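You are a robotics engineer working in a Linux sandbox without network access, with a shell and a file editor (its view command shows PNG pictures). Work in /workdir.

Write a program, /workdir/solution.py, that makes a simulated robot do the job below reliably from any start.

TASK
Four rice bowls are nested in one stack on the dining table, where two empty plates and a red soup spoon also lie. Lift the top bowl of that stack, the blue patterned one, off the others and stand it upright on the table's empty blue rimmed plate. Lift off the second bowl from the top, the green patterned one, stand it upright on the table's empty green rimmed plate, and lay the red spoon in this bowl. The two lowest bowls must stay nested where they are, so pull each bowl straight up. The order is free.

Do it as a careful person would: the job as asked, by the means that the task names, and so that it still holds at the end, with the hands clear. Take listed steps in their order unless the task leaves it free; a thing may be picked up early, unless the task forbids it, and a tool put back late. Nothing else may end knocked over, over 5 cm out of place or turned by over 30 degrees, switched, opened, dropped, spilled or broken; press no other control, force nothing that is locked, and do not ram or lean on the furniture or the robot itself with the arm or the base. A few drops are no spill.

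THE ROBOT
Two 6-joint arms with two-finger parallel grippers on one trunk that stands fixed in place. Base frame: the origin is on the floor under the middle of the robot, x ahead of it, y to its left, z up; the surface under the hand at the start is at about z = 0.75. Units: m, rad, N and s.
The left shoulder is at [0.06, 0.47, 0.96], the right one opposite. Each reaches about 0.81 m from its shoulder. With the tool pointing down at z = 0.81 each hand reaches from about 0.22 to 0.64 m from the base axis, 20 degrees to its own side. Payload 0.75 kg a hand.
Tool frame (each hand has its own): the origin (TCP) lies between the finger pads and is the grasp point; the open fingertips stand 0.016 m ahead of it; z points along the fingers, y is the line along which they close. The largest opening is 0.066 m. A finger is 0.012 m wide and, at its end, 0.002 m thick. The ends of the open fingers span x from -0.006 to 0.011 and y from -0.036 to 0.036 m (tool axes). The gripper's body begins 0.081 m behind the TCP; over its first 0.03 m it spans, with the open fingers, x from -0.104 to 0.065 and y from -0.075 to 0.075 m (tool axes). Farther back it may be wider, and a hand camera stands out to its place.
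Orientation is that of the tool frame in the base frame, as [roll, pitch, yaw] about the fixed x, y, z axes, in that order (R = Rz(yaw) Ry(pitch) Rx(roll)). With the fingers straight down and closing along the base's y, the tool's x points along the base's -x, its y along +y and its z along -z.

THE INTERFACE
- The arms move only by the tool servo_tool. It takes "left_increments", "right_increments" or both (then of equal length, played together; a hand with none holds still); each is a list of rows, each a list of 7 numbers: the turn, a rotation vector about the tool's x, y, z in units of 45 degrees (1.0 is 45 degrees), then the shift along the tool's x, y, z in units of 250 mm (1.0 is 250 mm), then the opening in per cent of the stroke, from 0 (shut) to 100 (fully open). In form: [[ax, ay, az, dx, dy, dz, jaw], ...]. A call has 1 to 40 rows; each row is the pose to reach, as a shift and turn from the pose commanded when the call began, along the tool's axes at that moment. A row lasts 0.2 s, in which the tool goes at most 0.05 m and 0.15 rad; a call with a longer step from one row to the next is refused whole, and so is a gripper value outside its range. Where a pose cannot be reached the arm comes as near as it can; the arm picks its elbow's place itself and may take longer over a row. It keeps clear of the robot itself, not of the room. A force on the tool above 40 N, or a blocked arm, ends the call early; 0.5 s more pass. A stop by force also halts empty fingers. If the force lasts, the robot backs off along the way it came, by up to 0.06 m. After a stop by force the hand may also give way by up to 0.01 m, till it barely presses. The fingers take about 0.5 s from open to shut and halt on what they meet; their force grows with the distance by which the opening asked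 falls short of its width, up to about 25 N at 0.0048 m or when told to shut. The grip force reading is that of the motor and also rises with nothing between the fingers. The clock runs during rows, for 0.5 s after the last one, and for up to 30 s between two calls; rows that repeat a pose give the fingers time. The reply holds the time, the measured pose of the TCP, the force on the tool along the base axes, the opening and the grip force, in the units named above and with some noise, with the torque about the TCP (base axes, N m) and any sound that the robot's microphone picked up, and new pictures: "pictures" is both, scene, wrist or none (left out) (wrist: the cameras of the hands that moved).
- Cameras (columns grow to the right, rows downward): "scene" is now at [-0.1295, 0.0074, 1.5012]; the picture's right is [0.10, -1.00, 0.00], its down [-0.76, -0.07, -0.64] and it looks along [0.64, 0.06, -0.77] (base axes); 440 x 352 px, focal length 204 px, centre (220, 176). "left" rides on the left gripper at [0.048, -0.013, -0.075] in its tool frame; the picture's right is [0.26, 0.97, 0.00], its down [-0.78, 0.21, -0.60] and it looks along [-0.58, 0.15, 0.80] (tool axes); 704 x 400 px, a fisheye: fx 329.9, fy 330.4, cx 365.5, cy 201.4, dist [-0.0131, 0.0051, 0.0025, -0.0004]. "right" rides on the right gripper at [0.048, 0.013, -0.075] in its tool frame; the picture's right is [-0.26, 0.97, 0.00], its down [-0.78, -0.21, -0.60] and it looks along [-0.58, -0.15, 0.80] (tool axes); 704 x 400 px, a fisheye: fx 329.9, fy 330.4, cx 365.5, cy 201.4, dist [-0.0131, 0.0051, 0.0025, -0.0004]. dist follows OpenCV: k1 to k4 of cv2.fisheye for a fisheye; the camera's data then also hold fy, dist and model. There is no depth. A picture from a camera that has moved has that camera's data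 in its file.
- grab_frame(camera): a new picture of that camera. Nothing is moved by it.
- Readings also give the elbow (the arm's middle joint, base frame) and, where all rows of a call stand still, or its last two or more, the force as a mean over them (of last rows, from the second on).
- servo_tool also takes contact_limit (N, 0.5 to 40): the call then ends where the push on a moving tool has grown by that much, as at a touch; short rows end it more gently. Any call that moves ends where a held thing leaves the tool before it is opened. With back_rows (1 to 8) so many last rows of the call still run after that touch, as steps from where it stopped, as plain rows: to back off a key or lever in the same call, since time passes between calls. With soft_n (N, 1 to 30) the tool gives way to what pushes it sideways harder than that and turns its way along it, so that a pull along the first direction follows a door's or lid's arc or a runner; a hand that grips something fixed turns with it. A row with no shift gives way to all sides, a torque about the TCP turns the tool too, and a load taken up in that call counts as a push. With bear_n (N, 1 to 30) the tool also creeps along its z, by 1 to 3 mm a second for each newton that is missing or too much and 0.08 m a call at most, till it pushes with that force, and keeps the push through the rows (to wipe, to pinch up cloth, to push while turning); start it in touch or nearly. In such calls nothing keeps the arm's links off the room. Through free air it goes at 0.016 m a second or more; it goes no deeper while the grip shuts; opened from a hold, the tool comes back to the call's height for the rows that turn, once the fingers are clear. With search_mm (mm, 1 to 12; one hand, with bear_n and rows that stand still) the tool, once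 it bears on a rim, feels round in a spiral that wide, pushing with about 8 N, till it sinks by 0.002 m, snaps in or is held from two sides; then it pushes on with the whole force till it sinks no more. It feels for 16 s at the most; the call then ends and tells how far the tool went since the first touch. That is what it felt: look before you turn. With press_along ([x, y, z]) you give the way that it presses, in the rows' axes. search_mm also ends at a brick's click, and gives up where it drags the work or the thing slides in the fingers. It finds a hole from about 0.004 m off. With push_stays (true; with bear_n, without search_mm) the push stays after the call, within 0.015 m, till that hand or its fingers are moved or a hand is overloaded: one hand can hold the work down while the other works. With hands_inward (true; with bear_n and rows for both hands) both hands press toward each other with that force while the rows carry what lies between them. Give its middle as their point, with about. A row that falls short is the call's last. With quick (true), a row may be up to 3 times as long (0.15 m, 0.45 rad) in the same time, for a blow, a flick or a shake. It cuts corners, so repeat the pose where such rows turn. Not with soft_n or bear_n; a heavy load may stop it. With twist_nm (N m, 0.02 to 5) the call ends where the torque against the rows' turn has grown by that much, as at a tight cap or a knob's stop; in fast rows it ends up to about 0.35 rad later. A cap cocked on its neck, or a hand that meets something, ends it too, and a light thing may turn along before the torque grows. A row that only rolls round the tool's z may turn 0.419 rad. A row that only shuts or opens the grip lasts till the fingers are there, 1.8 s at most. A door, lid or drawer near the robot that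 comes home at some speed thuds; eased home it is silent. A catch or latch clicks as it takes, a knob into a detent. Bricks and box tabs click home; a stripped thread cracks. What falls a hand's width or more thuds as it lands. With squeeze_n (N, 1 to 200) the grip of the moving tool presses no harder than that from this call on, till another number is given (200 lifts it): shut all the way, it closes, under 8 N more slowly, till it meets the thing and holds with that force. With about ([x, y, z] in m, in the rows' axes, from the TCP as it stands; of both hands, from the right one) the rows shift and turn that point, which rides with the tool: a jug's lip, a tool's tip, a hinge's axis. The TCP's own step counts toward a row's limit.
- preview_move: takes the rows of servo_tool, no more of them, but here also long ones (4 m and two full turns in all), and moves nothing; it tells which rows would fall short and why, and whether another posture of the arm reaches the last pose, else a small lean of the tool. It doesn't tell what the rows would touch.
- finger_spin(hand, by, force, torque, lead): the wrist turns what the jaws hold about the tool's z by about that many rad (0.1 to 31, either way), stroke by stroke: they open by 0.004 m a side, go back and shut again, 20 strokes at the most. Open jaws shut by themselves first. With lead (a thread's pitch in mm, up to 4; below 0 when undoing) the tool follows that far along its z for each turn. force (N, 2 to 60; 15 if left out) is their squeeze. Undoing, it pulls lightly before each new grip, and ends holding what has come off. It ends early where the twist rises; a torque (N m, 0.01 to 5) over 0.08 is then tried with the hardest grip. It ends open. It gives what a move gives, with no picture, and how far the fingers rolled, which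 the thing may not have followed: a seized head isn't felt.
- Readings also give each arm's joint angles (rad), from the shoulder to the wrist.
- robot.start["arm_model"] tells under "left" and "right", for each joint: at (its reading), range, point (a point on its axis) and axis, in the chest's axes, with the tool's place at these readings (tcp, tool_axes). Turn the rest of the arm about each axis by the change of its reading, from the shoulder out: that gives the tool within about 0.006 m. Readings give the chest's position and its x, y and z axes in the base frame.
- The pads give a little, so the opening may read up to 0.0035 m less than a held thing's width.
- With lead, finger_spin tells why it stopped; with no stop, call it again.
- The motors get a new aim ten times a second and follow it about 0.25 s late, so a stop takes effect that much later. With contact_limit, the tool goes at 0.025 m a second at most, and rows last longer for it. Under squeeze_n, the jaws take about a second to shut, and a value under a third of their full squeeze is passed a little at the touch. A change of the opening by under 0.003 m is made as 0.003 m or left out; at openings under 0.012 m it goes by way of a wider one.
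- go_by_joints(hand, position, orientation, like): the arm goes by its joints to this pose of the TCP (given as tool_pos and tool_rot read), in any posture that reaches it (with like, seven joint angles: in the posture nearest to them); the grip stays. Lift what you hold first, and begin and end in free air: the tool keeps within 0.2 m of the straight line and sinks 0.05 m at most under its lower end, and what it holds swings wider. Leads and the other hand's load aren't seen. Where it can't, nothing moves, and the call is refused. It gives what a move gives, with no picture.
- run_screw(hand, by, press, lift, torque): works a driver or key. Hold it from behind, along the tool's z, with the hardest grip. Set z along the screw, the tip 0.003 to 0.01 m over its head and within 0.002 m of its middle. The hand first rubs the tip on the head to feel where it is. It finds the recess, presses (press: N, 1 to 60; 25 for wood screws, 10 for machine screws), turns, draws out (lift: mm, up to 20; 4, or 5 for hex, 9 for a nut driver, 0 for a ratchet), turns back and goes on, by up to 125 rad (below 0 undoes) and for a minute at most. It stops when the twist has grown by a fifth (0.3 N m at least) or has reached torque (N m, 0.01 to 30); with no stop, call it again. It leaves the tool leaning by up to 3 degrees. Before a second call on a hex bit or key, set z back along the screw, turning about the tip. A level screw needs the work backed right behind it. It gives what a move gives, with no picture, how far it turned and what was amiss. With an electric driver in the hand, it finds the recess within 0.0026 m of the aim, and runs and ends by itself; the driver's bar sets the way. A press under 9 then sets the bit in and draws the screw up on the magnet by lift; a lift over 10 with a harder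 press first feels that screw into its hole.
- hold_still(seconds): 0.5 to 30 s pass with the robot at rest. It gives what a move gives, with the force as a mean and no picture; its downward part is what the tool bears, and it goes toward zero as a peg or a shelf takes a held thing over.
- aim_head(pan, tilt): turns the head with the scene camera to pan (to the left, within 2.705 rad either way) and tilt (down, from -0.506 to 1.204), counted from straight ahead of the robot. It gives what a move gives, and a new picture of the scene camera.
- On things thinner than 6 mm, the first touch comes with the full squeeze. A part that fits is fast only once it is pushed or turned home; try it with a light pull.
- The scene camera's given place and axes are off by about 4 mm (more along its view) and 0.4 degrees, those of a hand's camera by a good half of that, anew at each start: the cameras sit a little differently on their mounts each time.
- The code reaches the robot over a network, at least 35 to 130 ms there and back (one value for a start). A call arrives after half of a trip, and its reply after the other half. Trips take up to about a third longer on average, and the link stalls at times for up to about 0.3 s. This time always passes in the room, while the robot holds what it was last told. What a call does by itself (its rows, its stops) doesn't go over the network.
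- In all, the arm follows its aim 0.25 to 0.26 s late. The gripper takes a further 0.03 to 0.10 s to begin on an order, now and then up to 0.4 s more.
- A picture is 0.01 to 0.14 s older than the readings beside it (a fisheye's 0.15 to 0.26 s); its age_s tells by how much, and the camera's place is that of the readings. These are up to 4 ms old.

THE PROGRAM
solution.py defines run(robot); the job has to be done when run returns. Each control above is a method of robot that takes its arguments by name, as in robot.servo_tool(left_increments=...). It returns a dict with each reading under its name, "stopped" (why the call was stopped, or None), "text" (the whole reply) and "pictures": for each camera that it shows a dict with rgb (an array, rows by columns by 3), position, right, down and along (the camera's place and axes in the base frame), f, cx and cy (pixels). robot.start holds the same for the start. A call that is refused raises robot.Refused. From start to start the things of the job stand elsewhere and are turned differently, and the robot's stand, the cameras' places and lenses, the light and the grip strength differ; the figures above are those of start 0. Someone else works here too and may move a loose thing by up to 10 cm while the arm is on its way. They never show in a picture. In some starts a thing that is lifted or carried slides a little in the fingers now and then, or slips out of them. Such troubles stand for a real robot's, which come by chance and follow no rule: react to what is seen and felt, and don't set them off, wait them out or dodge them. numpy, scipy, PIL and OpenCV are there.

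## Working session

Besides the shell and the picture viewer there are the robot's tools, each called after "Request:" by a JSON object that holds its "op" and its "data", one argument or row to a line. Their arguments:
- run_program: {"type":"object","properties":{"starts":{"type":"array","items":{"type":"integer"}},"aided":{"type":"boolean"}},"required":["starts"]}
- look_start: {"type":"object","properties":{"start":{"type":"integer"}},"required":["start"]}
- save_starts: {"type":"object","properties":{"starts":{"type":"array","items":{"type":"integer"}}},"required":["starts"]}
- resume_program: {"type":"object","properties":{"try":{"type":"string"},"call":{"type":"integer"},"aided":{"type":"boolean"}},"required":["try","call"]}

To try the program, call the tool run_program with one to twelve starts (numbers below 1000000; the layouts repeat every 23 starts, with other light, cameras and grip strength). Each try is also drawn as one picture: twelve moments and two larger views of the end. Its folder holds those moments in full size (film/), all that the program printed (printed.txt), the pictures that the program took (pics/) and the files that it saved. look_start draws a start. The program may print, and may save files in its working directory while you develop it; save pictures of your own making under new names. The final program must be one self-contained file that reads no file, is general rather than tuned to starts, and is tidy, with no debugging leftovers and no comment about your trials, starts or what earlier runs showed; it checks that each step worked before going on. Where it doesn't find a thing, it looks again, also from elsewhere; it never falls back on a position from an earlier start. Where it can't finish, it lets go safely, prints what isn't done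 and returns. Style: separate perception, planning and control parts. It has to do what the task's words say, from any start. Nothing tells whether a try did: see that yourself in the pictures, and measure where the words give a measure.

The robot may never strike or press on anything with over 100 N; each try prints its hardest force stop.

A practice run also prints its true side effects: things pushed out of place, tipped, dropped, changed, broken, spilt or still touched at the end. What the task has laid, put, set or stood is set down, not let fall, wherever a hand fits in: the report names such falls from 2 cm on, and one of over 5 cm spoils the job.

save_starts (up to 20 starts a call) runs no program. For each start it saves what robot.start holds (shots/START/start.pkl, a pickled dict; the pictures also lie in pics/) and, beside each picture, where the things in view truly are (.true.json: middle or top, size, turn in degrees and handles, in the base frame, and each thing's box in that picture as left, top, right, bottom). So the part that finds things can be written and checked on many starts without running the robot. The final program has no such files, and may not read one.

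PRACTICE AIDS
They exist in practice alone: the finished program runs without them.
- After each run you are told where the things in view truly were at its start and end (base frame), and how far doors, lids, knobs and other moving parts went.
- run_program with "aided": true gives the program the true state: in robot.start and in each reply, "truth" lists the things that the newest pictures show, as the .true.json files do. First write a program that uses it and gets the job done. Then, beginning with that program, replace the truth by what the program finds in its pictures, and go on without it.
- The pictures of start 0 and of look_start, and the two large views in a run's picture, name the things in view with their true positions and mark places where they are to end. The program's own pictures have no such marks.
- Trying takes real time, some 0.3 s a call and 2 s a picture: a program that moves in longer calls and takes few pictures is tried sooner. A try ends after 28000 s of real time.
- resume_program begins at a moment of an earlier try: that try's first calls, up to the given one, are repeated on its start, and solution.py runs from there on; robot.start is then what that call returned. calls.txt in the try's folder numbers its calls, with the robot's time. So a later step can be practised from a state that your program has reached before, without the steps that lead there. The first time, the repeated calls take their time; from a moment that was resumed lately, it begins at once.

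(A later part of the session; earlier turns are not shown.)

```bash
cd /workdir; cat src/p0.py src/p1.py src/p2.py
```

```text
import copy
import itertools

import cv2
import numpy as np
from scipy.ndimage import gaussian_filter1d, map_coordinates, maximum_filter
from scipy.optimize import minimize
from scipy.spatial.transform import Rotation

# The task calls the green bowl the second from the top and wants the two lowest left nested. Where
# the green one is the third, both cannot hold. With True, the bowl over it is lifted aside and
# afterwards nested in the lowest one; with False, the job stops after the blue bowl.
MAY_LIFT_COVERING_BOWL = True

TABLE_Z = 0.75
WORK_AREA = ((0.24, 0.68), (-0.42, 0.42))
UP = np.array([0.0, 0.0, 1.0])

BOWL_COUNT = 4
BOWL_RADIUS = 0.0567
BOWL_HEIGHT = 0.0567
BOWL_PITCH = 0.0106
BOWL_BODY = ((0.054, 0.046), (0.0505, 0.034), (0.046, 0.022), (0.036, 0.013), (0.024, 0.0))
BAND_DEPTH = 0.005
PLATE_RADIUS = 0.0797
PLATE_HEIGHT = 0.0205
PLATE_FLOOR = 0.0055
FINGER_TIP = 0.016
MAX_OPENING = 0.066


# ======================================================================================
# Geometry
# ======================================================================================

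def turn(rotvec):
    """Rotation matrix of a rotation vector."""
    return cv2.Rodrigues(np.array(rotvec, dtype=float))[0]


def rotvec_of(matrix):
    return Rotation.from_matrix(matrix).as_rotvec()


def unit(vector):
    vector = np.asarray(vector, dtype=float)
    return vector / np.maximum(np.linalg.norm(vector, axis=-1, keepdims=True), 1e-12)


def heading(angle):
    """Level unit vector at this angle from the base's x."""
    return np.array([np.cos(angle), np.sin(angle), 0.0])


def bearing(vector):
    return np.arctan2(vector[1], vector[0])


def level_distance(a, b):
    return float(np.hypot(a[0] - b[0], a[1] - b[1]))


def nearest_rotation(matrix):
    u, _, v = np.linalg.svd(np.asarray(matrix, dtype=float))
    return u @ v


def circle(radius, height, count=120):
    angle = np.arange(count) * 2 * np.pi / count
    return np.column_stack([radius * np.cos(angle), radius * np.sin(angle), np.full(count, height)])


class Pose:
    """A frame: its origin p and its axes, the columns of R."""

    def __init__(self, p=(0.0, 0.0, 0.0), R=None):
        self.p = np.array(p, dtype=float)
        self.R = np.eye(3) if R is None else np.array(R, dtype=float)

    def __matmul__(self, other):
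        return Pose(self.p + self.R @ other.p, self.R @ other.R)

    def inverse(self):
        return Pose(-self.R.T @ self.p, self.R.T)

    def to_outer(self, points):
        return np.asarray(points) @ self.R.T + self.p

    def to_inner(self, points):
        return (np.asarray(points) - self.p) @ self.R

    def shifted(self, shift):
        return Pose(self.p + shift, self.R)

    def nudged(self, twist, about=None):
        """Turned by twist[3:], about a point or its own origin, and shifted by twist[:3], in outer axes."""
        R, about = turn(twist[3:]), self.p if about is None else about
        return Pose(about + R @ (self.p - about) + twist[:3], R @ self.R)

    def twist_to(self, other):
        return np.concatenate([other.p - self.p, rotvec_of(other.R @ self.R.T)])


class Lens:
    """Pinhole or fisheye projection of one picture."""

    def __init__(self, picture):
        self.focal = np.array([picture["f"], picture.get("fy", picture["f"])])
        self.centre = np.array([picture["cx"], picture["cy"]], dtype=float)
        self.dist = np.array(picture["dist"]) if picture.get("model") == "fisheye" else None
        if self.dist is None:
            self.centre -= 0.5

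    def _stretch(self, angle):
        k, a2 = self.dist, angle * angle
        return 1 + a2 * (k[0] + a2 * (k[1] + a2 * (k[2] + a2 * k[3])))

    def pixels(self, points):
        if self.dist is None:
            return points[..., :2] / np.maximum(points[..., 2:], 1e-6) * self.focal + self.centre
        off_axis = np.hypot(points[..., 0], points[..., 1]) + 1e-12
        angle = np.minimum(np.arctan2(off_axis, points[..., 2]), 1.6)
        scale = angle * self._stretch(angle) / off_axis
        return points[..., :2] * scale[..., None] * self.focal + self.centre

    def rays(self, pixels):
        flat = (np.asarray(pixels, dtype=float) - self.centre) / self.focal
        if self.dist is None:
            return unit(np.concatenate([flat, np.ones_like(flat[..., :1])], axis=-1))
        stretched = np.linalg.norm(flat, axis=-1, keepdims=True) + 1e-12
        angle = stretched
        for _ in range(5):
            angle = stretched / self._stretch(angle)
        return np.concatenate([flat * np.sin(angle) / stretched, np.cos(angle)], axis=-1)


class Kinematics:
    """One arm's chain of joints, as the robot describes it at the start."""

    def __init__(self, start, side):
        model = start["arm_model"][side]
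        chest = Pose(start["chest position"], nearest_rotation(np.array(start["chest axes"]).T))
        self.moving = [i for i, axis in enumerate(model["axis"]) if np.any(axis)]
        self.home = np.array(model["at"])[self.moving]
        self.limits = np.array(model["range"])[self.moving]
        self.points = chest.to_outer(np.array(model["point"])[self.moving])
        self.axes = unit(np.array(model["axis"])[self.moving]) @ chest.R.T
        self.tool = chest @ Pose(model["tcp"], nearest_rotation(np.array(model["tool_axes"]).T))
        self.shoulder = self.points[1]
        self.wrist = self.tool.to_inner(self.points[4])  # in the tool frame

    def chain(self, joints):
        """The tool's pose, and a point on each joint's axis with that axis."""
        R, shift = np.eye(3), np.zeros(3)
        points, axes = np.empty((6, 3)), np.empty((6, 3))
        for i in range(6):
            points[i], axes[i] = R @ self.points[i] + shift, R @ self.axes[i]
            R = R @ turn(self.axes[i] * (joints[i] - self.home[i]))
            shift = points[i] - R @ self.points[i]
        return Pose(shift, R) @ self.tool, points, axes

    def forward(self, joints):
        return self.chain(joints)[0]

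    def jacobian(self, joints):
        tool, points, axes = self.chain(joints)
        return tool, np.vstack([np.cross(axes, tool.p - points).T, axes.T])

    def inverse(self, goal, seed):
        """Joints near the seed that give this pose, or None."""
        joints = np.array(seed, dtype=float)
        for _ in range(40):
            tool, J = self.jacobian(joints)
            error = tool.twist_to(goal)
            if np.abs(error).max() < 2e-5:
                return joints
            step = np.linalg.solve(J.T @ J + 1e-5 * np.eye(6), J.T @ error)
            joints = joints + step * min(1.0, 0.4 / np.abs(step).max())
            joints = np.clip(joints, self.limits[:, 0], self.limits[:, 1])
        return None


# ======================================================================================
# Perception: edges and fitting
# ======================================================================================

def sample(image, pixels, outside=0.0, order=1):
    return map_coordinates(image, [pixels[..., 1], pixels[..., 0]], order=order, cval=outside)


def falling_edges(image, hidden, pixels, normals, reach, least):
    """Where the image falls most steeply along each normal, and whether that edge is usable."""
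    offsets = np.arange(-reach - 2.0, reach + 2.01, 0.5)
    probes = pixels[:, None] + normals[:, None] * offsets[None, :, None]
    fall = -2 * gaussian_filter1d(sample(image, probes), 1.6, axis=1, order=1)
    fall[sample(hidden, probes, outside=1, order=0) > 0] = 0
    fall[:, :3] = fall[:, -3:] = 0
    rows = np.arange(len(pixels))
    best = np.clip(fall.argmax(axis=1), 1, len(offsets) - 2)
    before, peak, after = fall[rows, best - 1], fall[rows, best], fall[rows, best + 1]
    found = (peak > least) & (before > 0) & (after > 0)
    offset = offsets[best] + 0.25 * (before - after) / np.minimum(before - 2 * peak + after, -1e-6)
    return pixels + normals * np.where(found, offset, 0.0)[:, None], found


def robust_fit(misfit, start, sigma, scale, noise=1.0, rounds=5):
    """Least squares with Cauchy weights on misfit(x), and a zero-mean prior of this sigma on x."""
    x, sigma = np.array(start, dtype=float), np.asarray(sigma, dtype=float)
    hessian = np.eye(len(x))
    for _ in range(rounds):
        residual = misfit(x)
        J = np.column_stack([(misfit(x + 1e-3 * step) - residual) / 1e-3 for step in np.diag(sigma)])
        weight = 1 / (1 + (residual / scale) ** 2) / noise ** 2
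        hessian = J.T @ (J * weight[:, None]) + np.eye(len(x))
        x = x - sigma * np.linalg.solve(hessian, J.T @ (weight * residual) + x / sigma)
    return x, np.linalg.inv(hessian) * np.outer(sigma, sigma)


def told_camera(picture):
    axes = np.column_stack([picture["right"], picture["down"], picture["along"]])
    return Pose(picture["position"], nearest_rotation(axes))


class Shot:
    """A picture with its lens and the camera's pose as far as it is known."""

    def __init__(self, picture, camera=None):
        self.rgb = np.asarray(picture["rgb"])
        self.lens = Lens(picture)
        self.camera = camera or told_camera(picture)
        self.hidden = self._border()
        colour = self.rgb.astype(np.float32)
        # China is neutral and wood is warm, in light and in shade alike.
        self.paleness = np.minimum(colour[..., 2] - colour[..., 0], 10.0)
        self.redness = colour @ np.float32([1, -2, 1])

    def _border(self):
        rows, columns = self.rgb.shape[:2]
        hidden = np.ones((rows, columns), np.uint8)
        hidden[3:-3, 3:-3] = 0
        if self.lens.dist is not None:
            v, u = np.mgrid[:rows, :columns]
            hidden[np.hypot(u - self.lens.centre[0], v - self.lens.centre[1]) > 355] = 1
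        return hidden

    def hide(self, mask):
        """Leaves out the patches of this mask, with a margin."""
        patches = cv2.morphologyEx(mask.astype(np.uint8), cv2.MORPH_OPEN, np.ones((5, 5)))
        margin = 3 if self.lens.dist is None else 7
        self.hidden = self.hidden | cv2.dilate(patches, np.ones((margin, margin)))
        return self

    def hide_robot(self):
        """Leaves out the black parts of the picture: fingers, hands and arms."""
        return self.hide(self.rgb.max(axis=2) < 75)

    def project(self, points, camera=None):
        return self.lens.pixels((camera or self.camera).to_inner(points))

    def on_plane(self, pixels, z):
        """Where the rays of these pixels meet the level plane at z."""
        rays = self.lens.rays(pixels) @ self.camera.R.T
        return self.camera.p + rays * (z - self.camera.p[2]) / np.minimum(rays[..., 2:], -1e-3)

    def sees(self, pixels):
        return sample(self.hidden, pixels, outside=1, order=0) == 0

    def colours(self, pixels):
        return np.stack([sample(self.rgb[..., i].astype(float), pixels) for i in range(3)], axis=-1)


# ======================================================================================
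# Perception: the hand camera's seat on the gripper
# ======================================================================================

def finger_outline(opening):
    """Points on the straight edges of both fingertips in the tool frame, and their tangents."""
    half = opening / 2
    edges = (((0.0090, half - 0.0002, 0.016), (-0.0006, half - 0.0002, 0.016), 0.25, 0.75, 8),
             ((-0.0006, half - 0.0002, 0.016), (-0.0161, half + 0.0037, -0.030), 0.06, 1.0, 24),
             ((0.0164, half + 0.0172, -0.020), (0.0090, half + 0.0022, 0.016), 0.0, 0.92, 24))
    points, tangents = [], []
    for start, end, first, last, count in edges:
        span = np.subtract(end, start)
        points.append(start + span * np.linspace(first, last, count)[:, None])
        tangents.append(np.tile(unit(span), (count, 1)))
    points, tangents, mirror = np.vstack(points), np.vstack(tangents), np.array([1, -1, 1])
    return np.vstack([points, points * mirror]), np.vstack([tangents, -tangents * mirror])


def locate_hand_camera(picture, told, opening):
    """The camera's pose in the tool frame, corrected by where the open fingers appear."""
    shot = Shot(picture)
    darkness = -np.sqrt(shot.rgb.max(axis=2).astype(np.float32))
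    points, tangents = finger_outline(opening)
    x = np.zeros(4)
    for reach in (18, 10, 5, 3):
        pixels = shot.project(points, told.shifted(x[:3]))
        along = unit(shot.project(points + 1e-4 * tangents, told.shifted(x[:3])) - pixels)
        normals = np.column_stack([-along[:, 1], along[:, 0]])
        edges, found = falling_edges(darkness, shot.hidden, pixels, normals, reach, 0.6)

        def misfit(x):
            gap = shot.project(points[found], told.shifted(x[:3])) - edges[found]
            return np.sum(gap * normals[found], axis=1) - x[3]

        x, _ = robust_fit(misfit, x, [0.003, 0.003, 0.003, 0.3], max(0.4, reach / 6))
    return told.shifted(x[:3]), float(np.sum(np.abs(misfit(x)) < 0.8)) / len(points)
```

```bash
cd /workdir; cat src/p3.py
```

```text
# ======================================================================================
# Perception: plates and bowls
# ======================================================================================

# How far edges are sought in each round of a fit, in pixels.
SCENE_REACHES = (4, 2.5, 2)
NEAR_REACHES = (14, 7, 3)
WIDE_REACHES = (30, 18, 9, 4, 3)


def outward_normals(pixels):
    """Unit normals of a closed outline."""
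    along = unit(np.roll(pixels, -1, axis=0) - np.roll(pixels, 1, axis=0))
    normals = np.column_stack([along[:, 1], -along[:, 0]])
    return normals * np.sign(np.sum(normals * (pixels - pixels.mean(axis=0))))


class Thing:
    """Something on the table, with a pose and an outline that can be fitted to pictures."""

    def __init__(self, pose):
        self.pose = pose

    def at(self, pose):
        twin = copy.copy(self)
        twin.pose = pose
        return twin


class Dish(Thing):
    """A plate, a bowl or a stack of bowls: circles about one axis, with the origin at the foot."""

    doubt = np.array([0.003, 0.003, 0.0, 0.0, 0.0, 0.0])  # of the shifts along x, y, z and the turns about them

    def __init__(self, foot, rims, body=()):
        super().__init__(Pose(foot))
        self.rims, self.body = list(rims), list(body)
        self.under = None  # the plate that it stands on
        self.handled_at = None  # the bearing of the part of the rim that has to stay free for a hand

    @classmethod
    def plate(cls, xy):
        return cls([xy[0], xy[1], TABLE_Z], [(PLATE_RADIUS, PLATE_HEIGHT)])

    @classmethod
    def bowls(cls, xy, count=1, foot_z=TABLE_Z):
        rims = [(BOWL_RADIUS, BOWL_HEIGHT + k * BOWL_PITCH) for k in range(count)]
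        return cls([xy[0], xy[1], foot_z], rims, BOWL_BODY)

    @property
    def radius(self):
        return self.rims[-1][0]

    @property
    def top(self):
        return self.pose.to_outer([0.0, 0.0, self.rims[-1][1]])

    @property
    def tilt(self):
        return float(np.arccos(min(self.pose.R[2, 2], 1.0)))

    def recount(self, change):
        """One bowl more or fewer in this stack."""
        self.rims = Dish.bowls((0, 0), len(self.rims) + change).rims

    def covers(self, eye, points, margin, but=None):
        """Whether the lines of sight from the eye through these points pass through the dish."""
        eye, points = self.pose.to_inner(eye), self.pose.to_inner(points)
        rays = points - eye
        covered = np.zeros(len(points), bool)
        for ring in self.rims + self.body:
            if ring != but:
                travel = (ring[1] - eye[2]) / np.minimum(rays[:, 2:], -1e-6)
                covered |= np.linalg.norm(eye[:2] + rays[:, :2] * travel, axis=1) < ring[0] + margin
        return covered

    def outline(self, shot, others):
        """The rim points that stand out against the table, with their pixels and outward normals."""
        parts = []
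        for rim in self.rims:
            local = circle(*rim, 180)
            points = self.pose.to_outer(local)
            pixels = shot.project(points)
            normals = outward_normals(pixels)
            free = shot.sees(pixels) & ~self.covers(shot.camera.p, points, 0.0, but=rim)
            for other in others:
                free &= ~other.covers(shot.camera.p, points, 0.003)
            behind = shot.colours(pixels + 5 * normals)
            free &= (behind[:, 0] > behind[:, 2]) | (behind.min(axis=1) > 120)
            parts.append((local[free], pixels[free], normals[free]))
        return [np.vstack(part) for part in zip(*parts)]

    @staticmethod
    def contrast(shot):
        return shot.paleness


class Sighting:
    """Things and camera, moved within their doubts till the outlines fit one picture.

    camera_at maps six numbers of unit doubt to the camera's pose; guesses are level shifts to
    begin with for some of the things; screens are dishes that only hide what is behind them.
    """

    def __init__(self, shot, things, camera_at, reaches, guesses=None, screens=()):
        shot = copy.copy(shot)
        twists = np.array([np.pad((guesses or {}).get(thing, (0.0, 0.0)), (0, 4)) for thing in things])
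        doubts = np.maximum([thing.doubt for thing in things], np.abs(twists))
        free = doubts > 0
        x = np.concatenate([np.zeros(7), twists[free]])
        sigma = np.concatenate([np.ones(6), [0.4], doubts[free]])

        def poses(x):
            twists[free] = x[7:]
            return [thing.pose.nudged(twist, about=thing.top) for thing, twist in zip(things, twists)]

        def gaps(x):
            camera = camera_at(x[:6])
            return [np.sum((shot.project(pose.to_outer(local), camera) - edges) * normals, axis=1) + x[6]
                    for pose, (local, edges, normals) in zip(poses(x), matches)]

        for reach in reaches:
            shot.camera = camera_at(x[:6])
            placed = [thing.at(pose) for thing, pose in zip(things, poses(x))]
            matches, expected = [], []
            for thing in placed:
                others = [other for other in placed if other is not thing] + list(screens)
                local, pixels, normals = thing.outline(shot, others)
                edges, found = falling_edges(thing.contrast(shot), shot.hidden, pixels, normals, reach, 4.0)
                matches.append((local[found], edges[found], normals[found]))
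                expected.append(len(local))
            x, covariance = robust_fit(lambda x: np.concatenate(gaps(x)), x, sigma,
                                       max(0.6, reach / 5), noise=1.5, rounds=3)
        tolerance, self.share, self.least = (0.7, 0.7, 60) if shot.lens.dist is None else (1.4, 0.5, 22)
        self.camera_error, self.camera_doubt = x[:6], covariance[:6, :6]
        self.pose = dict(zip(things, poses(x)))
        self.expected = dict(zip(things, expected))
        self.support = {thing: int(np.sum(np.abs(gap) < tolerance)) for thing, gap in zip(things, gaps(x))}
        self.gaps = gaps(x); self.matches = matches  #D

    def shows(self, dish):
        return self.support[dish] >= max(self.least, self.share * self.expected[dish])

    def misses(self, dish):
        """Whether the dish should have been seen and was not."""
        return self.expected[dish] >= 1.3 * self.least and not self.shows(dish)

    def allows(self, dish):
        """Whether the little that could be seen of the dish, if anything, is there."""
        return self.support[dish] >= self.share * self.expected[dish] - 5

    def vouches(self, dish):
        """Whether the dish is seen, or is hidden against its own plate, which is seen."""
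        return self.shows(dish) or (not self.misses(dish) and dish.under is not None and self.shows(dish.under))


def table_grid(cell, border, z):
    """Points at the height z over the work area and a border round it."""
    xs, ys = (np.arange(low - border, high + border, cell) for low, high in WORK_AREA)
    return np.stack([*np.meshgrid(xs, ys, indexing="ij"), np.full((len(xs), len(ys)), z)], axis=-1)


def find_rings(shot, radius, z, count):
    """Middles of the likeliest pale discs of this radius on the level plane at z."""
    cell = 0.003
    grid = table_grid(cell, radius, z)
    pixels = shot.project(grid)
    pale = cv2.GaussianBlur(sample(shot.paleness, pixels), (0, 0), 1.2)
    slope = np.stack(np.gradient(pale), axis=-1)
    slope *= (shot.sees(pixels) / (np.linalg.norm(slope, axis=-1) + 4.0))[..., None]
    half = int(radius / cell) + 5
    offsets = np.stack(np.mgrid[-half:half + 1, -half:half + 1], axis=-1) * cell
    ring = np.exp(-0.5 * ((np.linalg.norm(offsets, axis=-1) - radius) / 0.003) ** 2)
    inward = -unit(offsets) * (ring / ring.sum())[..., None]
    score = sum(cv2.filter2D(slope[..., i].astype(float), -1, inward[..., i],
                             borderType=cv2.BORDER_CONSTANT) for i in range(2))
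    peaks = (score == cv2.dilate(score, np.ones((13, 13)))) & (score > 0.08)
    for axis, (low, high) in enumerate(WORK_AREA):
        peaks &= (grid[..., axis] > low) & (grid[..., axis] < high)
    return list(grid[peaks][np.argsort(-score[peaks])[:count], :2])


def follow_dishes(shot, dishes, camera_at, reaches, screens=()):
    """Moves the dishes to where the picture shows them, also those that someone has shifted."""
    seen, guesses = Sighting(shot, dishes, camera_at, reaches, screens=screens), {}
    for dish in dishes:
        for xy in find_rings(shot, dish.radius, dish.top[2], 4) if seen.misses(dish) else []:
            if level_distance(xy, dish.top) < 0.14:
                tried = {**guesses, dish: xy - dish.top[:2]}
                other = Sighting(shot, dishes, camera_at, reaches, tried, screens)
                if other.shows(dish) and sum(other.support.values()) > sum(seen.support.values()):
                    seen, guesses = other, tried
                    break
    for dish in dishes:
        if seen.vouches(dish) and not seen.shows(dish):
            dish.pose = dish.pose.shifted(seen.pose[dish.under].p - dish.under.pose.p)
    for dish in filter(seen.shows, dishes):
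        dish.pose = seen.pose[dish]
    return seen


def find_dishes(shot, model, known=()):
    """All dishes like this model that the scene camera shows beside the known ones, clearest first."""
    found = []
    for xy in find_rings(shot, model.radius, model.top[2], 8):
        dish = model.at(Pose([xy[0], xy[1], model.pose.p[2]]))
        seen = Sighting(shot, [dish], lambda _: shot.camera, SCENE_REACHES, screens=known)
        if seen.shows(dish):
            found.append((seen.support[dish], dish.at(seen.pose[dish])))
    distinct = []
    for _, dish in sorted(found, key=lambda entry: -entry[0]):
        if all(level_distance(dish.top, other.top) > model.radius for other in distinct):
            distinct.append(dish)
    return distinct


def colour_name(tint):
    """Name of a colour that is given relative to the white china beside it."""
    red, green, blue = tint
    if tint.max() - tint.min() < 0.04:
        return None
    if red >= max(green, blue):
        return "brown" if green - blue > 0.2 * (red - blue) else "red"
    return "blue" if blue > green else "green"


def plate_colour(shot, plate, others):
    """Colour of the thin band inside a plate's edge, if it is blue or green."""
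    radii = np.arange(0.066, 0.0785, 0.0005)
    points = np.stack([plate.pose.to_outer(circle(r, PLATE_HEIGHT - 0.001)) for r in radii], axis=1)
    pixels = shot.project(points)
    free = shot.sees(pixels).all(axis=1)
    for other in others:
        free &= ~other.covers(shot.camera.p, points[:, -1], 0.012)
    if free.sum() < 20:
        return None
    colours = shot.colours(pixels[free])
    band = colours[np.arange(len(colours)), colours[..., 0].argmin(axis=1)]
    tint = np.median(band / np.maximum(colours[:, :4].mean(axis=1), 1.0), axis=0)
    name = colour_name(tint)
    return name if name in ("blue", "green") else None


def band_colours(shot, stack):
    """Colours of the bands under the rims of a stack that is seen from the side, top one first."""
    step, slack = 0.0005, 0.008
    count = len(stack.rims)
    depths = np.arange(BAND_DEPTH - slack, BAND_DEPTH + (count - 1) * BOWL_PITCH + slack + step, step)
    facing = bearing(shot.camera.p - stack.top)
    wall = np.array([heading(facing + angle) for angle in np.linspace(-0.3, 0.3, 21)]) * 0.056
    profile = np.median(shot.colours(shot.project(stack.top + wall - depths[:, None, None] * UP)), axis=1)
    white = np.percentile(profile[int(slack / step):-int(slack / step)], 60, axis=0)
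    tints = gaussian_filter1d(profile / np.maximum(white, 1.0), 1.0, axis=0)
    strength = np.ptp(tints, axis=1)
    strength -= gaussian_filter1d(strength, 0.003 / step)
    comb = np.round(np.arange(count) * BOWL_PITCH / step).astype(int)
    first = max(range(len(depths) - comb[-1]), key=lambda i: strength[i + comb].min())
    return [colour_name(tint) for tint in tints[first + comb]]


# ======================================================================================
# Perception: a bowl that has fallen
# ======================================================================================

# A bowl at any tilt shows an edge all along its rim, and plain china just inside it.
RIM, MOUTH = circle(BOWL_RADIUS, 0.0, 48), circle(0.8 * BOWL_RADIUS, 0.0, 48)


def rim_signs(shot, plates, blur):
    """Two images: nearness to an edge of china, the plates' aside, and how unlike plain china a pixel is."""
    china = (shot.rgb[..., 2] > 0.72 * shot.rgb[..., 0]).astype(np.uint8)
    china = cv2.dilate(cv2.morphologyEx(china, cv2.MORPH_OPEN, np.ones((5, 5))), np.ones((5, 5))) > 0
    light = cv2.GaussianBlur(shot.rgb[..., 2], (0, 0), 1.2)
    edges = (cv2.Canny(light, 12, 28, L2gradient=True) > 0) & china & (shot.hidden == 0)
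    rows, columns = np.nonzero(edges)
    points = shot.on_plane(np.column_stack([columns, rows]), TABLE_Z + PLATE_HEIGHT)
    for plate in plates:
        band = np.abs(np.linalg.norm(points - plate.top, axis=1) - PLATE_RADIUS + 0.003) < 0.007
        edges[rows[band], columns[band]] = False
    distance = cv2.distanceTransform((~edges).astype(np.uint8), cv2.DIST_L2, 3)
    nearness = np.exp(-0.5 * (distance / blur) ** 2)
    return nearness, np.maximum(nearness, ~china & (shot.hidden == 0))


class RimEvidence:
    """What several pictures together tell of where a bowl's rim may be."""

    def __init__(self, shots, plates, blur):
        self.shots = shots
        self.edges, self.flaws = zip(*(rim_signs(shot, plates, blur) for shot in shots))

    def _mean(self, images, points):
        return np.mean([sample(image, shot.project(points)) for shot, image in zip(self.shots, images)], axis=0)

    def score(self, rim):
        return np.mean(self._mean(self.edges, rim.to_outer(RIM)) - self._mean(self.flaws, rim.to_outer(MOUTH)))

    def candidates(self, near, count):
        """The best poses of a rim on a grid of places round this one, and of tilts."""
        cell, pad, half = 0.004, 15, np.array([36, 44, 8])
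        middle = np.array([near[0], near[1], TABLE_Z + BOWL_HEIGHT + 0.03])
        steps = np.meshgrid(*(np.arange(-n - pad, n + pad + 1) for n in half), indexing="ij")
        grid = middle + cell * np.stack(steps, axis=-1)
        votes = [(100 * self._mean(images, grid)).astype(np.int16) for images in (self.edges, self.flaws)]
        leans = np.arange(-8, 9) * 0.13
        tilts = [turn([a, b, 0.0]) for a in leans for b in leans if np.hypot(a, b) < 1.05]
        scores = np.zeros((len(tilts), *(2 * half + 1)), np.int16)
        for score, R in zip(scores, tilts):
            for ring, vote in ((RIM, votes[0]), (MOUTH, -votes[1])):
                for corner in np.round(ring @ R.T / cell).astype(int) + pad:
                    score += vote[tuple(map(slice, corner, corner + score.shape))]
        best, tilt = scores.max(axis=0), scores.argmax(axis=0)
        peaks = np.argwhere(best == maximum_filter(best, (5, 5, 3)))
        peaks = peaks[np.argsort(-best[tuple(peaks.T)])[:count]]
        return [Pose(middle + cell * (peak - half), tilts[tilt[tuple(peak)]]) for peak in peaks]

    def refined(self, rim):
        def moved(x):
            return rim.nudged(np.append(x, 0.0) * [0.003, 0.003, 0.003, 0.05, 0.05, 0.0])

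        return moved(minimize(lambda x: -self.score(moved(x)), np.zeros(5), options={"eps": 0.03, "maxiter": 12}).x)


def find_fallen_bowl(shots, near, dishes):
    """The bowl, upright or not, that these pictures show besides the known dishes, or None."""
    plates = [dish for dish in dishes if not dish.body]
    coarse, fine = RimEvidence(shots, plates, 3.0), RimEvidence(shots, plates, 1.8)
    rims = [fine.refined(coarse.refined(rim)) for rim in coarse.candidates(near, 10)]
    note('rims', near=near, rims=[(fine.score(rim), rim.p, rim.R) for rim in rims], dishes=[(d.pose.p, d.pose.R, d.rims) for d in dishes])  #D
    for rim in sorted(rims, key=fine.score, reverse=True):
        bowl = Dish.bowls((0, 0)).at(rim @ Pose(-BOWL_HEIGHT * UP))
        under = [dish.top[2] for dish in dishes if dish.body and level_distance(dish.top, bowl.top) < 0.06]
        lowest = max(under) + 0.6 * BOWL_PITCH if under else TABLE_Z + BOWL_HEIGHT - 0.006
        if fine.score(rim) > 0.24 and bowl.top[2] > lowest and bowl.tilt < 1.1:
            return bowl
    return None


def nested_in(bowl, dishes):
    """The bowls on whose axis this one stands, or None."""
    return next((dish for dish in dishes
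                 if dish.body and bowl.tilt < 0.2 and level_distance(bowl.top, dish.top) < 0.018), None)
```

```bash
cd /workdir; cat src/p4.py src/p5.py
```

```text
# ======================================================================================
# Perception: the spoon
# ======================================================================================

class Spoon(Thing):
    """The red spoon. Its frame lies on the table under its middle, with x toward the handle's end."""

    HEAD = np.array([-0.0325, 0.0, 0.011])  # the middle of the head's rim
    HEAD_SIZE = np.array([0.0243, 0.0169, 0.0])
    HANDLE = np.array([[-0.008, 0.0, 0.010], [0.051, 0.0, 0.0246]])
    HANDLE_WIDTH = 0.0126
    doubt = np.array([0.01, 0.01, 0.0, 0.0, 0.0, 0.15])

    @property
    def top(self):
        return self.pose.to_outer(self.HANDLE[0])

    @classmethod
    def contour(cls, margin=0.0):
        """A closed line round head and handle, this far outside their edges."""
        side = (cls.HANDLE_WIDTH / 2 + margin) * np.array([0.0, 1.0, 0.0])
        along = np.linspace(*cls.HANDLE, 26)[1:]
        end = cls.HANDLE[1] + [margin, 0.0, 0.0] + np.outer(np.linspace(-0.6, 0.6, 5), side)
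        head = cls.HEAD + circle(1.0, 0.0, 48)[4:-3] * (cls.HEAD_SIZE + [margin, margin, 0.0])
        return np.vstack([head, along - side, end, along[::-1] + side])

    def in_view(self, shot, local, others):
        """The pixels of these points of the spoon, and which of them are in view."""
        points = self.pose.to_outer(local)
        pixels = shot.project(points)
        free = shot.sees(pixels)
        for other in others:
            free &= ~other.covers(shot.camera.p, points, 0.001)
        return pixels, free

    def outline(self, shot, others):
        local = self.contour()
        pixels, free = self.in_view(shot, local, others)
        return local[free], pixels[free], outward_normals(pixels)[free]

    @staticmethod
    def contrast(shot):
        return shot.redness


def bright_red(shot):
    """From 0 for wood and china to 1 for bright red; dark red counts for little."""
    red, blue = shot.rgb[..., 0].astype(np.float32), shot.rgb[..., 2]
    hue = np.clip((shot.redness / (red + 20) - 0.12) / 0.25, 0, 1)
    wood = (red - blue > 50) & (hue == 0)
    level = np.median(red[wood]) if wood.any() else 180.0
    return hue * np.clip((red / level - 0.4) / 0.35, 0, 1)


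def red_spots(shot, red, count):
    """Places on the table where something red is as large as the spoon's head."""
    cell = 0.003
    grid = table_grid(cell, 0.04, TABLE_Z + Spoon.HEAD[2])
    flat = sample(red, shot.project(grid))
    score = cv2.GaussianBlur(flat, (0, 0), 0.007 / cell) - cv2.GaussianBlur(flat, (0, 0), 0.02 / cell)
    peaks = (score == cv2.dilate(score, np.ones((9, 9)))) & (score > 0.1)
    return grid[peaks][np.argsort(-score[peaks])[:count]]


def find_spoon(shot, camera_at, screens, last=None):
    """The spoon on the table with the sighting that shows it, or None.

    Near the pose where it was last seen, less of it has to be in view than elsewhere.
    """
    red = bright_red(shot)
    inside, outside = Spoon.contour(-0.005), Spoon.contour(0.006)

    def likeness(spoon):
        pixels, free = spoon.in_view(shot, np.vstack([inside, outside]), screens)
        return ((sample(red, pixels) - 0.3) * free) @ np.repeat([1, -1], len(inside)) / len(inside)

    searches = []
    if last is not None:
        steps = np.linspace(-0.018, 0.018, 7)
        searches.append((35, [last @ Pose([along, across, 0.0]) for along in steps[::2] for across in steps]))
    for spot in red_spots(shot, red, 6):
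        turns = [turn(yaw * UP) for yaw in np.arange(0, 2 * np.pi, 0.12)]
        searches.append((60, [Pose(spot - R @ Spoon.HEAD, R) for R in turns]))
    for least, poses in searches:
        spoon = max(map(Spoon, poses), key=likeness)
        if likeness(spoon) > 0.25:
            seen = Sighting(shot, [spoon], camera_at, WIDE_REACHES[1:], screens=screens)
            if seen.support[spoon] >= max(least, 0.65 * seen.expected[spoon]):
                find_spoon.last = (round(likeness(spoon), 2), seen.support[spoon], seen.expected[spoon])  #D
                return spoon.at(seen.pose[spoon]), seen
    find_spoon.last = None  #D
    return None


def red_area_in(shot, bowl):
    """How much red is seen through the bowl's mouth, in square metres of that mouth."""
    cell = 0.002
    offsets = np.mgrid[-0.05:0.05:cell, -0.05:0.05:cell].reshape(2, -1).T
    offsets = offsets[np.linalg.norm(offsets, axis=1) < 0.05]
    pixels = shot.project(bowl.top + np.pad(offsets, ((0, 0), (0, 1))))
    return float(np.sum(sample(bright_red(shot), pixels) > 0.3)) * cell ** 2


# ======================================================================================
# Planning: views
# ======================================================================================

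TRAVEL_Z = 0.95
EASY_REACH = 0.555  # from shoulder to wrist; a straighter arm reads its friction as a large force


def park_pose(arm):
    return Pose([0.30, 0.35 * arm.sign, 1.03], np.diag([-1.0, 1.0, -1.0]))


def toward_shoulder(arm, point):
    return heading(bearing(arm.kinematics.shoulder - point))


def overreach(arm, hand):
    """By how much this pose stretches the arm beyond its easy reach."""
    return max(np.linalg.norm(hand.to_outer(arm.kinematics.wrist) - arm.kinematics.shoulder) - EASY_REACH, 0.0)


def eased(arm, hand):
    """A pose in free air, drawn toward the shoulder where it would stretch the arm far."""
    return hand.shifted(max(overreach(arm, hand) - 0.018, 0.0) * toward_shoulder(arm, hand.p))


def viewing_pose(arm, point, pitch, distance, rise):
    """A pose short of this point whose camera faces it from the side of the arm's shoulder."""
    outward = toward_shoulder(arm, point)
    z = -np.cos(pitch) * UP - np.sin(pitch) * outward
    x = np.cos(pitch) * outward - np.sin(pitch) * UP
    return Pose(point + distance * outward + rise * UP, np.column_stack([x, np.cross(z, x), z]))


def top_view(arm, dish):
    return viewing_pose(arm, dish.top, 0.0, 0.03, 0.0)


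def slanting_view(arm, dish):
    """The pose from which a bowl's far rim stands out against the table, not against its plate."""
    return viewing_pose(arm, dish.top, 0.0, 0.08, 0.0)


def side_view(arm, stack):
    """The pose from which the camera sees the bands under the stack's rims."""
    return viewing_pose(arm, stack.top, 0.38, 0.10, -0.03)


def survey_views(arm, place):
    """Poses that look down on this place from three sides, leaning as far as the reach demands."""
    point = np.array([place[0], place[1], TABLE_Z + 0.05])
    lean = np.append(np.zeros(3), np.cross(UP, toward_shoulder(arm, point)))
    for swing in (-0.75, 0.0, 0.75):
        upright = viewing_pose(arm, point, 0.0, 0.08, 0.18).nudged([0, 0, 0, 0, 0, swing], about=point)
        views = (upright.nudged(angle * lean, about=point) for angle in np.arange(0.0, 0.7, 0.05))
        view = next((view for view in views if not overreach(arm, view) and arm.reaches(view)), None)
        if view is not None:
            yield view.shifted(max(TRAVEL_Z - view.p[2], 0.0) * UP)


# ======================================================================================
# Planning: room for the hand
# ======================================================================================

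def box_points(xs, ys, z):
    return np.array([[x, y, z] for x in xs for y in ys])


# The underside of the hand in the tool frame: the rail, the two brackets and the fingers' roots.
HAND_BODY = np.vstack([box_points((-0.022, 0.022), np.linspace(-0.075, 0.075, 7), -0.081),
                       box_points((0.04, 0.065), (-0.025, 0.0, 0.025), -0.068),
                       box_points((-0.06, -0.08, -0.104), (-0.035, 0.0, 0.035), -0.1),
                       box_points((-0.02, 0.02), (-0.045, 0.045), -0.05)])
FINGERS = np.vstack([box_points((-0.016, 0.016), (-0.033, 0.033), -0.02),
                     box_points((0.0, 0.009), (-0.018, 0.018), FINGER_TIP)])


def clearance(points, dishes):
    """How far these points stay from the dishes."""
    gaps = [np.inf]
    for dish in dishes:
        radii, heights = np.array(sorted(dish.rims + dish.body, key=lambda ring: ring[1])).T
        local = dish.pose.to_inner(points)
        beside = np.hypot(local[:, 0], local[:, 1]) - np.interp(local[:, 2] + 0.01, heights, radii)
        gaps.append(np.maximum(beside, local[:, 2] - heights[-1]).min())
    return min(gaps)


def backed_off(hand, distance):
    return hand.shifted(-distance * hand.R[:, 2])


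def cheapest(options, feasible):
    return next((option for option in sorted(options, key=lambda option: option[0]) if feasible(option)), None)


# ======================================================================================
# Planning: bowls
# ======================================================================================

PINCH_BEARING = np.radians(112.5)  # each hand pinches on its own side, a little toward the robot
PINCH_LEAN = 0.29  # the fingers lie along the bowl's sloping wall
PINCH_DEPTH = 0.006  # of the fingertips under the rim; the next rim is BOWL_PITCH under it
PINCH_RADIUS = 0.0532
RIM_OPENING = 0.034
LOOSE_DEPTH = 0.015  # a fallen bowl's place is less sure, and it has no other rim close under its own
LOOSE_OPENING = 0.046


def rim_pinch(bowl, side, sign, depth):
    """The pose that pinches the top bowl's wall at this bearing, with the tool's y outward or inward."""
    axis = bowl.pose.R[:, 2]
    outward = bowl.pose.R @ heading(side)
    z = -np.cos(PINCH_LEAN) * axis - np.sin(PINCH_LEAN) * outward
    y = (np.cos(PINCH_LEAN) * outward - np.sin(PINCH_LEAN) * axis) * sign
    rim = bowl.top + PINCH_RADIUS * outward
    return Pose(rim + (depth - FINGER_TIP) * z, np.column_stack([np.cross(y, z), y, z]))


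def loose_pinches(arm, bowl, dishes):
    """Clear pinches on a fallen bowl, each with a cost and the bowl's pose in the hand.

    High on the rim is best. Fingers that lean a little off the wall turn the bowl into line.
    """
    usual = rim_pinch(bowl, PINCH_BEARING * arm.sign, arm.sign, LOOSE_DEPTH)
    points = np.vstack([HAND_BODY, FINGERS * [1.0, LOOSE_OPENING / SPOON_OPENING, 1.0]])
    for side, sign, off in itertools.product(np.arange(32) * np.pi / 16, (1, -1), (0.0, 0.17, 0.34)):
        aligned = rim_pinch(bowl, side, sign, LOOSE_DEPTH)
        hand = aligned @ Pose(R=turn([off * sign, 0.0, 0.0]))
        stretch, body = overreach(arm, backed_off(hand, 0.06)), hand.to_outer(points)
        clear = clearance(body, dishes) > 0.003 and body[:, 2].min() > TABLE_Z + 0.03
        if clear and stretch < 0.03 and abs(hand.R[2, 0]) < 0.3:
            unusual = np.linalg.norm(usual.twist_to(hand)[3:])
            cost = 0.2 * unusual ** 2 + 8 * off ** 2 + 40 * stretch - 150 * hand.p[2]
            yield cost, hand, aligned.inverse() @ bowl.pose


def righting(hand, held, yaw):
    """The hand's way that lifts the held bowl clear and turns it upright about its middle."""
    bowl = hand.shifted(0.035 * UP) @ held
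    twist, middle = bowl.twist_to(Pose(bowl.p, turn(yaw * UP))), bowl.to_outer(BOWL_HEIGHT / 2 * UP)
    return [bowl.nudged(part * twist, about=middle) @ held.inverse() for part in np.linspace(0, 1, 7)]


def plan_loose_pinch(arm, bowl, dishes):
    """The best pinch on a fallen bowl, the bowl's pose in the hand and the way to right it, or None."""
    for _, hand, held in sorted(loose_pinches(arm, bowl, dishes), key=lambda option: option[0])[:24]:
        way_in = [backed_off(hand, 0.07), hand]
        for yaw in sorted(np.arange(-7, 8) * 0.4, key=abs) if all(map(arm.reaches, way_in)) else []:
            way = righting(hand, held, yaw)
            if (max(overreach(arm, pose) for pose in way) < 0.03 and overreach(arm, way[-1]) < 0.01
                    and arm.reaches(way[-1]) and arm.trace(way_in + way) is not None):
                return hand, held, way
    return None


def seat_on(dish):
    """Where the foot of a bowl rests on this plate or in this bowl."""
    rise = len(dish.rims) * BOWL_PITCH if dish.body else PLATE_FLOOR
    return dish.pose.p + rise * UP


def setting_pose(held, base, upright):
    """The hand's pose with the held bowl on the base; a deep pinch stays clear of the rim under it."""
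    depth = BOWL_HEIGHT - held.to_inner([0.0, 0.0, FINGER_TIP])[2]
    short = 1.5 * max(depth - 0.008, 0.0) if base.body else 0.0
    return Pose(seat_on(base) + short * UP, upright) @ held.inverse()


def low_path(start, end, dishes, margin):
    """Poses of a bowl from over start to over end, as low as the dishes on the way allow."""
    twist, path = start.twist_to(end), []
    count = int(max(np.linalg.norm(twist[:2]), np.linalg.norm(twist[3:]) / 3.5) / 0.02) + 2
    for part in np.linspace(0, 1, count):
        pose = start.nudged(part * twist)
        floor = max(dish.top[2] - max(level_distance(pose.p, dish.top) - dish.radius - 0.035, 0.0)
                    for dish in dishes)
        pose.p[2] = max(floor, TABLE_Z + PLATE_HEIGHT) + margin
        path.append(pose)
    return path


def plan_carrying(arm, base, dishes):
    """The held bowl's turn over the base, as near its present one as may be, and the hand's way there."""
    held = arm.load.pose
    start = arm.pose @ held

    def option(yaw):
        end = Pose(seat_on(base), turn((bearing(start.R[:, 0]) + yaw) * UP))
        way = [pose @ held.inverse() for pose in low_path(start, end, dishes, 0.014)]
        return yaw ** 2 + 50 * max(overreach(arm, way[-1]) - 0.02, 0.0), end.R, way

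    best = cheapest(map(option, np.arange(-8, 9) * 0.3),
                    lambda option: arm.reaches(option[2][-1]) and arm.trace(option[2]) is not None)
    return best and best[1:]


# ======================================================================================
# Planning: the spoon
# ======================================================================================

SPOON_OPENING = 0.032
SPOON_GRIP = np.array([0.005, 0.0, 0.012])  # on the handle, a little behind the head
SPOON_HEEL = np.array([-0.045, 0.0, 0.0])  # the front of the head's flat underside


def spoon_grasps(arm, spoon, dishes):
    """Clear poses of the hand on the spoon's handle, each with a cost and the spoon's pose in the hand.

    A hand that closes a little askew turns the spoon into line. What stands beyond the spoon is
    not measured, so the hand is kept on the near side of it as far as that can be done.
    """
    grip = spoon.to_outer(SPOON_GRIP)
    outward = bearing(toward_shoulder(arm, grip))
    for lean, swing, askew, flip in itertools.product(np.arange(0.1, 0.95, 0.1), (-0.6, -0.3, 0.0, 0.3, 0.6),
                                                      (-0.5, -0.25, 0.0, 0.25, 0.5), (1, -1)):
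        along = heading(bearing(spoon.R[:, 0]) + askew)
        z = -np.cos(lean) * UP - np.sin(lean) * heading(outward + swing)
        y = flip * unit(np.cross(z, along))
        x = np.cross(y, z)
        depth = (grip[2] - TABLE_Z - 0.002 - 0.009 * abs(y[2]) - 0.004 * abs(x[2])) / np.cos(lean)
        hand = Pose(grip + (depth - FINGER_TIP) * z - 0.004 * x, np.column_stack([x, y, z]))
        points = np.vstack([HAND_BODY, FINGERS])
        gap = min(clearance(backed_off(hand, back).to_outer(points), dishes) for back in (0.0, 0.03))
        if gap > 0.003:
            ahead = hand.to_outer(HAND_BODY)[:, 0].max() - grip[0]
            facing = np.arccos(np.clip(unit(x * [1, 1, 0]) @ heading(outward), -1, 1))
            cost = (lean ** 2 + 3 * y[2] ** 2 + 2 * askew ** 2 + 0.1 * facing ** 2 + 25 * max(ahead - 0.035, 0.0)
                    + 100 * max(0.013 - gap, 0.0) + 400 * overreach(arm, hand) ** 2)
            aligned = turn(askew * UP) @ spoon.R
            yield cost, hand, hand.inverse() @ Pose(grip - aligned @ SPOON_GRIP, aligned)


def spoon_layings(arm, start, held, bowl, dishes):
    """Clear poses that hold the spoon just over its rest in the bowl, with their costs.

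    The handle is kept away from the part of the rim by which the bowl is still to be lifted.
    """
    for yaw, dip in itertools.product(np.arange(0, 2 * np.pi, np.pi / 12), (0.38, 0.2)):
        if bowl.handled_at is not None and np.cos(yaw - bowl.handled_at) > np.cos(1.1):
            continue
        R = turn(yaw * UP) @ turn([0.0, -dip, 0.0])
        heel = bowl.top - 0.014 * heading(yaw) + (0.084 * (0.38 - dip) - 0.042) * UP
        hand = Pose(heel - R @ SPOON_HEEL, R) @ held.inverse()
        if clearance(hand.to_outer(HAND_BODY), dishes) > 0.01:
            swing = np.linalg.norm(start.twist_to(hand)[3:])
            away = max(hand.R[:, 2] @ toward_shoulder(arm, bowl.top), 0.0)
            yield 0.15 * swing ** 2 + 3 * (0.38 - dip) + 2 * away, hand


def plan_laying(arm, start, held, bowl, dishes):
    """The best pose that lays the spoon in the bowl, or None."""
    best = cheapest(spoon_layings(arm, start, held, bowl, dishes), lambda option: arm.reaches(option[1]))


def plan_spoon_grasp(arm, spoon, bowl, dishes):
    """The best grasp from which this arm can lay the spoon in the bowl, or None."""
    def feasible(option):
        _, hand, held = option
        return (arm.reaches(hand) and arm.reaches(backed_off(hand, 0.1))
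                and plan_laying(arm, hand, held, bowl, dishes) is not None)

    return cheapest(spoon_grasps(arm, spoon, dishes), feasible)
```

```bash
cd /workdir; cat src/p6.py
```

```text
# ======================================================================================
# Control: one arm
# ======================================================================================

class Failure(Exception):
    """A step cannot be done."""


class Slip(Failure):
    """The held thing has left the fingers."""


class Blocked(Failure):
    """The hand has met something on its way."""


class Arm:
    """An arm that is commanded in true poses, making up for its friction and its reading errors."""

    PLAY = np.array([2.0, 18.0, 9.0, 3.0, 5.0, 3.0]) * 1e-3  # how far each joint trails its aim
    EMPTY = 0.001  # shut jaws that are no wider than this hold nothing

    def __init__(self, robot, side):
        self.robot, self.side = robot, side
        self.sign = 1 if side == "left" else -1
        self.kinematics = Kinematics(robot.start, side)
        self.offset = np.zeros(6)  # true joint angles less the read ones
        self.doubt = np.diag(np.radians([1.0, 1.0, 1.2, 2.0, 2.0, 2.5]) ** 2)
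        self.lead = np.zeros(6)
        self.jaw = MAX_OPENING
        self.load = None  # the held thing, with its pose in the tool frame
        self.taken_at = None  # the tool's pose when it took that thing
        self.oriented = False
        self._read(robot.start)
        self.aim = self.joints
        self.told_seat = self.reading.inverse() @ told_camera(robot.start["pictures"][side])
        self.seat = self.told_seat  # the camera's pose in the tool frame

    @property
    def pose(self):
        return self.kinematics.forward(self.joints + self.offset)

    def _read(self, reply):
        self.joints = np.array(reply[self.side + "_joint angles"])[self.kinematics.moving]
        self.opening = reply[self.side + "_opening"]
        rotation = Rotation.from_euler("xyz", reply[self.side + "_tool_rot"]).as_matrix()
        self._read_tool(Pose(reply[self.side + "_tool_pos"], rotation))

    def _read_tool(self, tool):
        self.reading = tool
        joints = self.kinematics.inverse(tool, self.joints)
        self.joints = self.joints if joints is None else joints

    # ---- camera ----

    def _picture(self):
        """A new picture; its camera's told place is also the newest reading of the arm."""
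        picture = self.robot.grab_frame(camera=self.side)["pictures"][self.side]
        self._read_tool(told_camera(picture) @ self.told_seat.inverse())
        return picture

    def calibrate_camera(self, picture=None):
        """Finds the camera's seat from the open fingers; tells how well their outline fitted."""
        picture = picture or self._picture()
        self.seat, quality = locate_hand_camera(picture, self.told_seat, self.opening)
        return quality

    def shot(self):
        picture = self._picture()
        return Shot(picture, self.pose @ self.seat).hide_robot()

    def camera_at(self, error):
        offset = self.offset + np.linalg.cholesky(self.doubt) @ error
        return self.kinematics.forward(self.joints + offset) @ self.seat

    def learn(self, sighting):
        root = np.linalg.cholesky(self.doubt)
        self.offset = self.offset + root @ sighting.camera_error
        self.doubt = root @ sighting.camera_doubt @ root.T
        self.oriented = True

    def _forget(self, degrees):
        """The reading errors change with posture and load."""
        self.doubt = self.doubt + np.eye(6) * np.radians(degrees) ** 2

    # ---- motion ----

    def reaches(self, goal):
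        """Whether the pose is well within reach, in the posture that the arm works in."""
        goal = goal.shifted(-0.008 * toward_shoulder(self, goal.p))
        base = -bearing(goal.p - self.kinematics.shoulder)
        roll = base + bearing(-goal.R[:, 0])
        joints = self.kinematics.inverse(goal, [base, 0.5, 1.6, 0.0, 1.0, roll])
        return joints is not None and joints[4] > 0.25 and abs(joints[5]) < 2.8

    def trace(self, goals, step=0.024):
        """True joint angles along straight lines through the goals, or None if they are out of reach."""
        path, pose = [self.joints + self.offset], self.pose
        for goal in goals:
            twist = pose.twist_to(goal)
            length = max(np.linalg.norm(twist[:3]), np.linalg.norm(twist[3:]) / 3.5)
            for part in np.linspace(0, 1, int(length / step) + 2)[1:]:
                path.append(self.kinematics.inverse(pose.nudged(part * twist), path[-1]))
                if path[-1] is None:
                    return None
            pose = goal

    def move(self, *goals, step=0.024, jaw=None, steady=False):
        """Goes along straight lines through the goals, by this step in each row.

        A joint that turns back is led by its play. With steady, the leads stay as they are, which
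        is more exact for going on in the same direction.
        """
        path = self.trace(goals, step)
        if path is None:
            raise Failure(f"the {self.side} arm cannot reach {np.round(goals[-1].p, 2)}")
        sag = self.aim - self.joints - self.lead
        lead, aims = self.lead, [self.aim]
        for joints, change in zip(path[1:], np.diff(path, axis=0)):
            if not steady:
                lead = np.clip(lead + 10 * change, -self.PLAY, self.PLAY)
            aim = joints - self.offset + sag + lead
            aims += list(np.linspace(aims[-1], aim, self._rows_between(aims[-1], aim) + 1)[1:])
        self.jaw = self.jaw if jaw is None else jaw
        before = self.joints
        stopped = self._play(aims[1:] + aims[-1:])
        self._forget(0.1 + 0.6 * np.abs(self.joints - before).max())
        sliding = ((self.joints - before) * np.sign(lead) > 0.002) & (np.abs(lead) >= self.PLAY)
        remaining = np.clip(self.aim - sag - self.joints, -self.PLAY, self.PLAY)
        self.lead = remaining if stopped else np.where(sliding, lead, remaining)
        self._check(stopped)

    def _rows_between(self, aim, following):
        twist = self.kinematics.forward(aim).twist_to(self.kinematics.forward(following))
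        return int(max(np.linalg.norm(twist[:3]) / 0.04, np.linalg.norm(twist[3:]) / 0.12)) + 1

    def _play(self, aims):
        """Sends the aims as rows; returns why they were cut short, if they were."""
        for first in range(0, len(aims), 40):
            origin, rows = self.kinematics.forward(self.aim).inverse(), []
            for aim in aims[first:first + 40]:
                change = origin @ self.kinematics.forward(aim)
                row = [*rotvec_of(change.R) / (np.pi / 4), *change.p / 0.25, 100 * self.jaw / MAX_OPENING]
                rows.append([float(value) for value in row])
            try:
                reply = self.robot.servo_tool(**{self.side + "_increments": rows})
            except self.robot.Refused as refusal:
                raise Failure(f"the {self.side} arm refused a move: {refusal}") from refusal
            self._read(reply)
            self.aim = self.joints if reply["stopped"] else aim
            if reply["stopped"]:
                return reply["stopped"]
        return None

    def _check(self, stopped):
        if self.load is not None and self.opening < self.EMPTY:
            self.load = None
            raise Slip(f"the {self.side} hand lost its hold")
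        if stopped:
            raise Blocked(f"the {self.side} arm was stopped: {stopped}")

    def settle(self, goal, step, tolerance):
        """Goes on to the goal in the same direction, and again while it stays short of it."""
        for _ in range(3):
            self.move(goal, step=step, steady=True)
            if (goal.p - self.pose.p) @ goal.R[:, 2] < tolerance:
                return

    def rise(self, z, step=0.024):
        """Up to this height, or as far toward it as the arm reaches."""
        for height in np.arange(z - self.pose.p[2], 0.003, -0.01):
            goal = eased(self, self.pose.shifted(height * UP))
            if self.trace([goal], step) is not None:
                return self.move(goal, step=step)

    def set_jaw(self, opening):
        self.jaw = opening
        self._check(self._play([self.aim] * 3))

    def take(self, load):
        self.load, self.taken_at = load, self.pose
        self._forget(0.4)

    def release(self, opening):
        self.load = None
        self.set_jaw(opening)
        self._forget(0.4)
```

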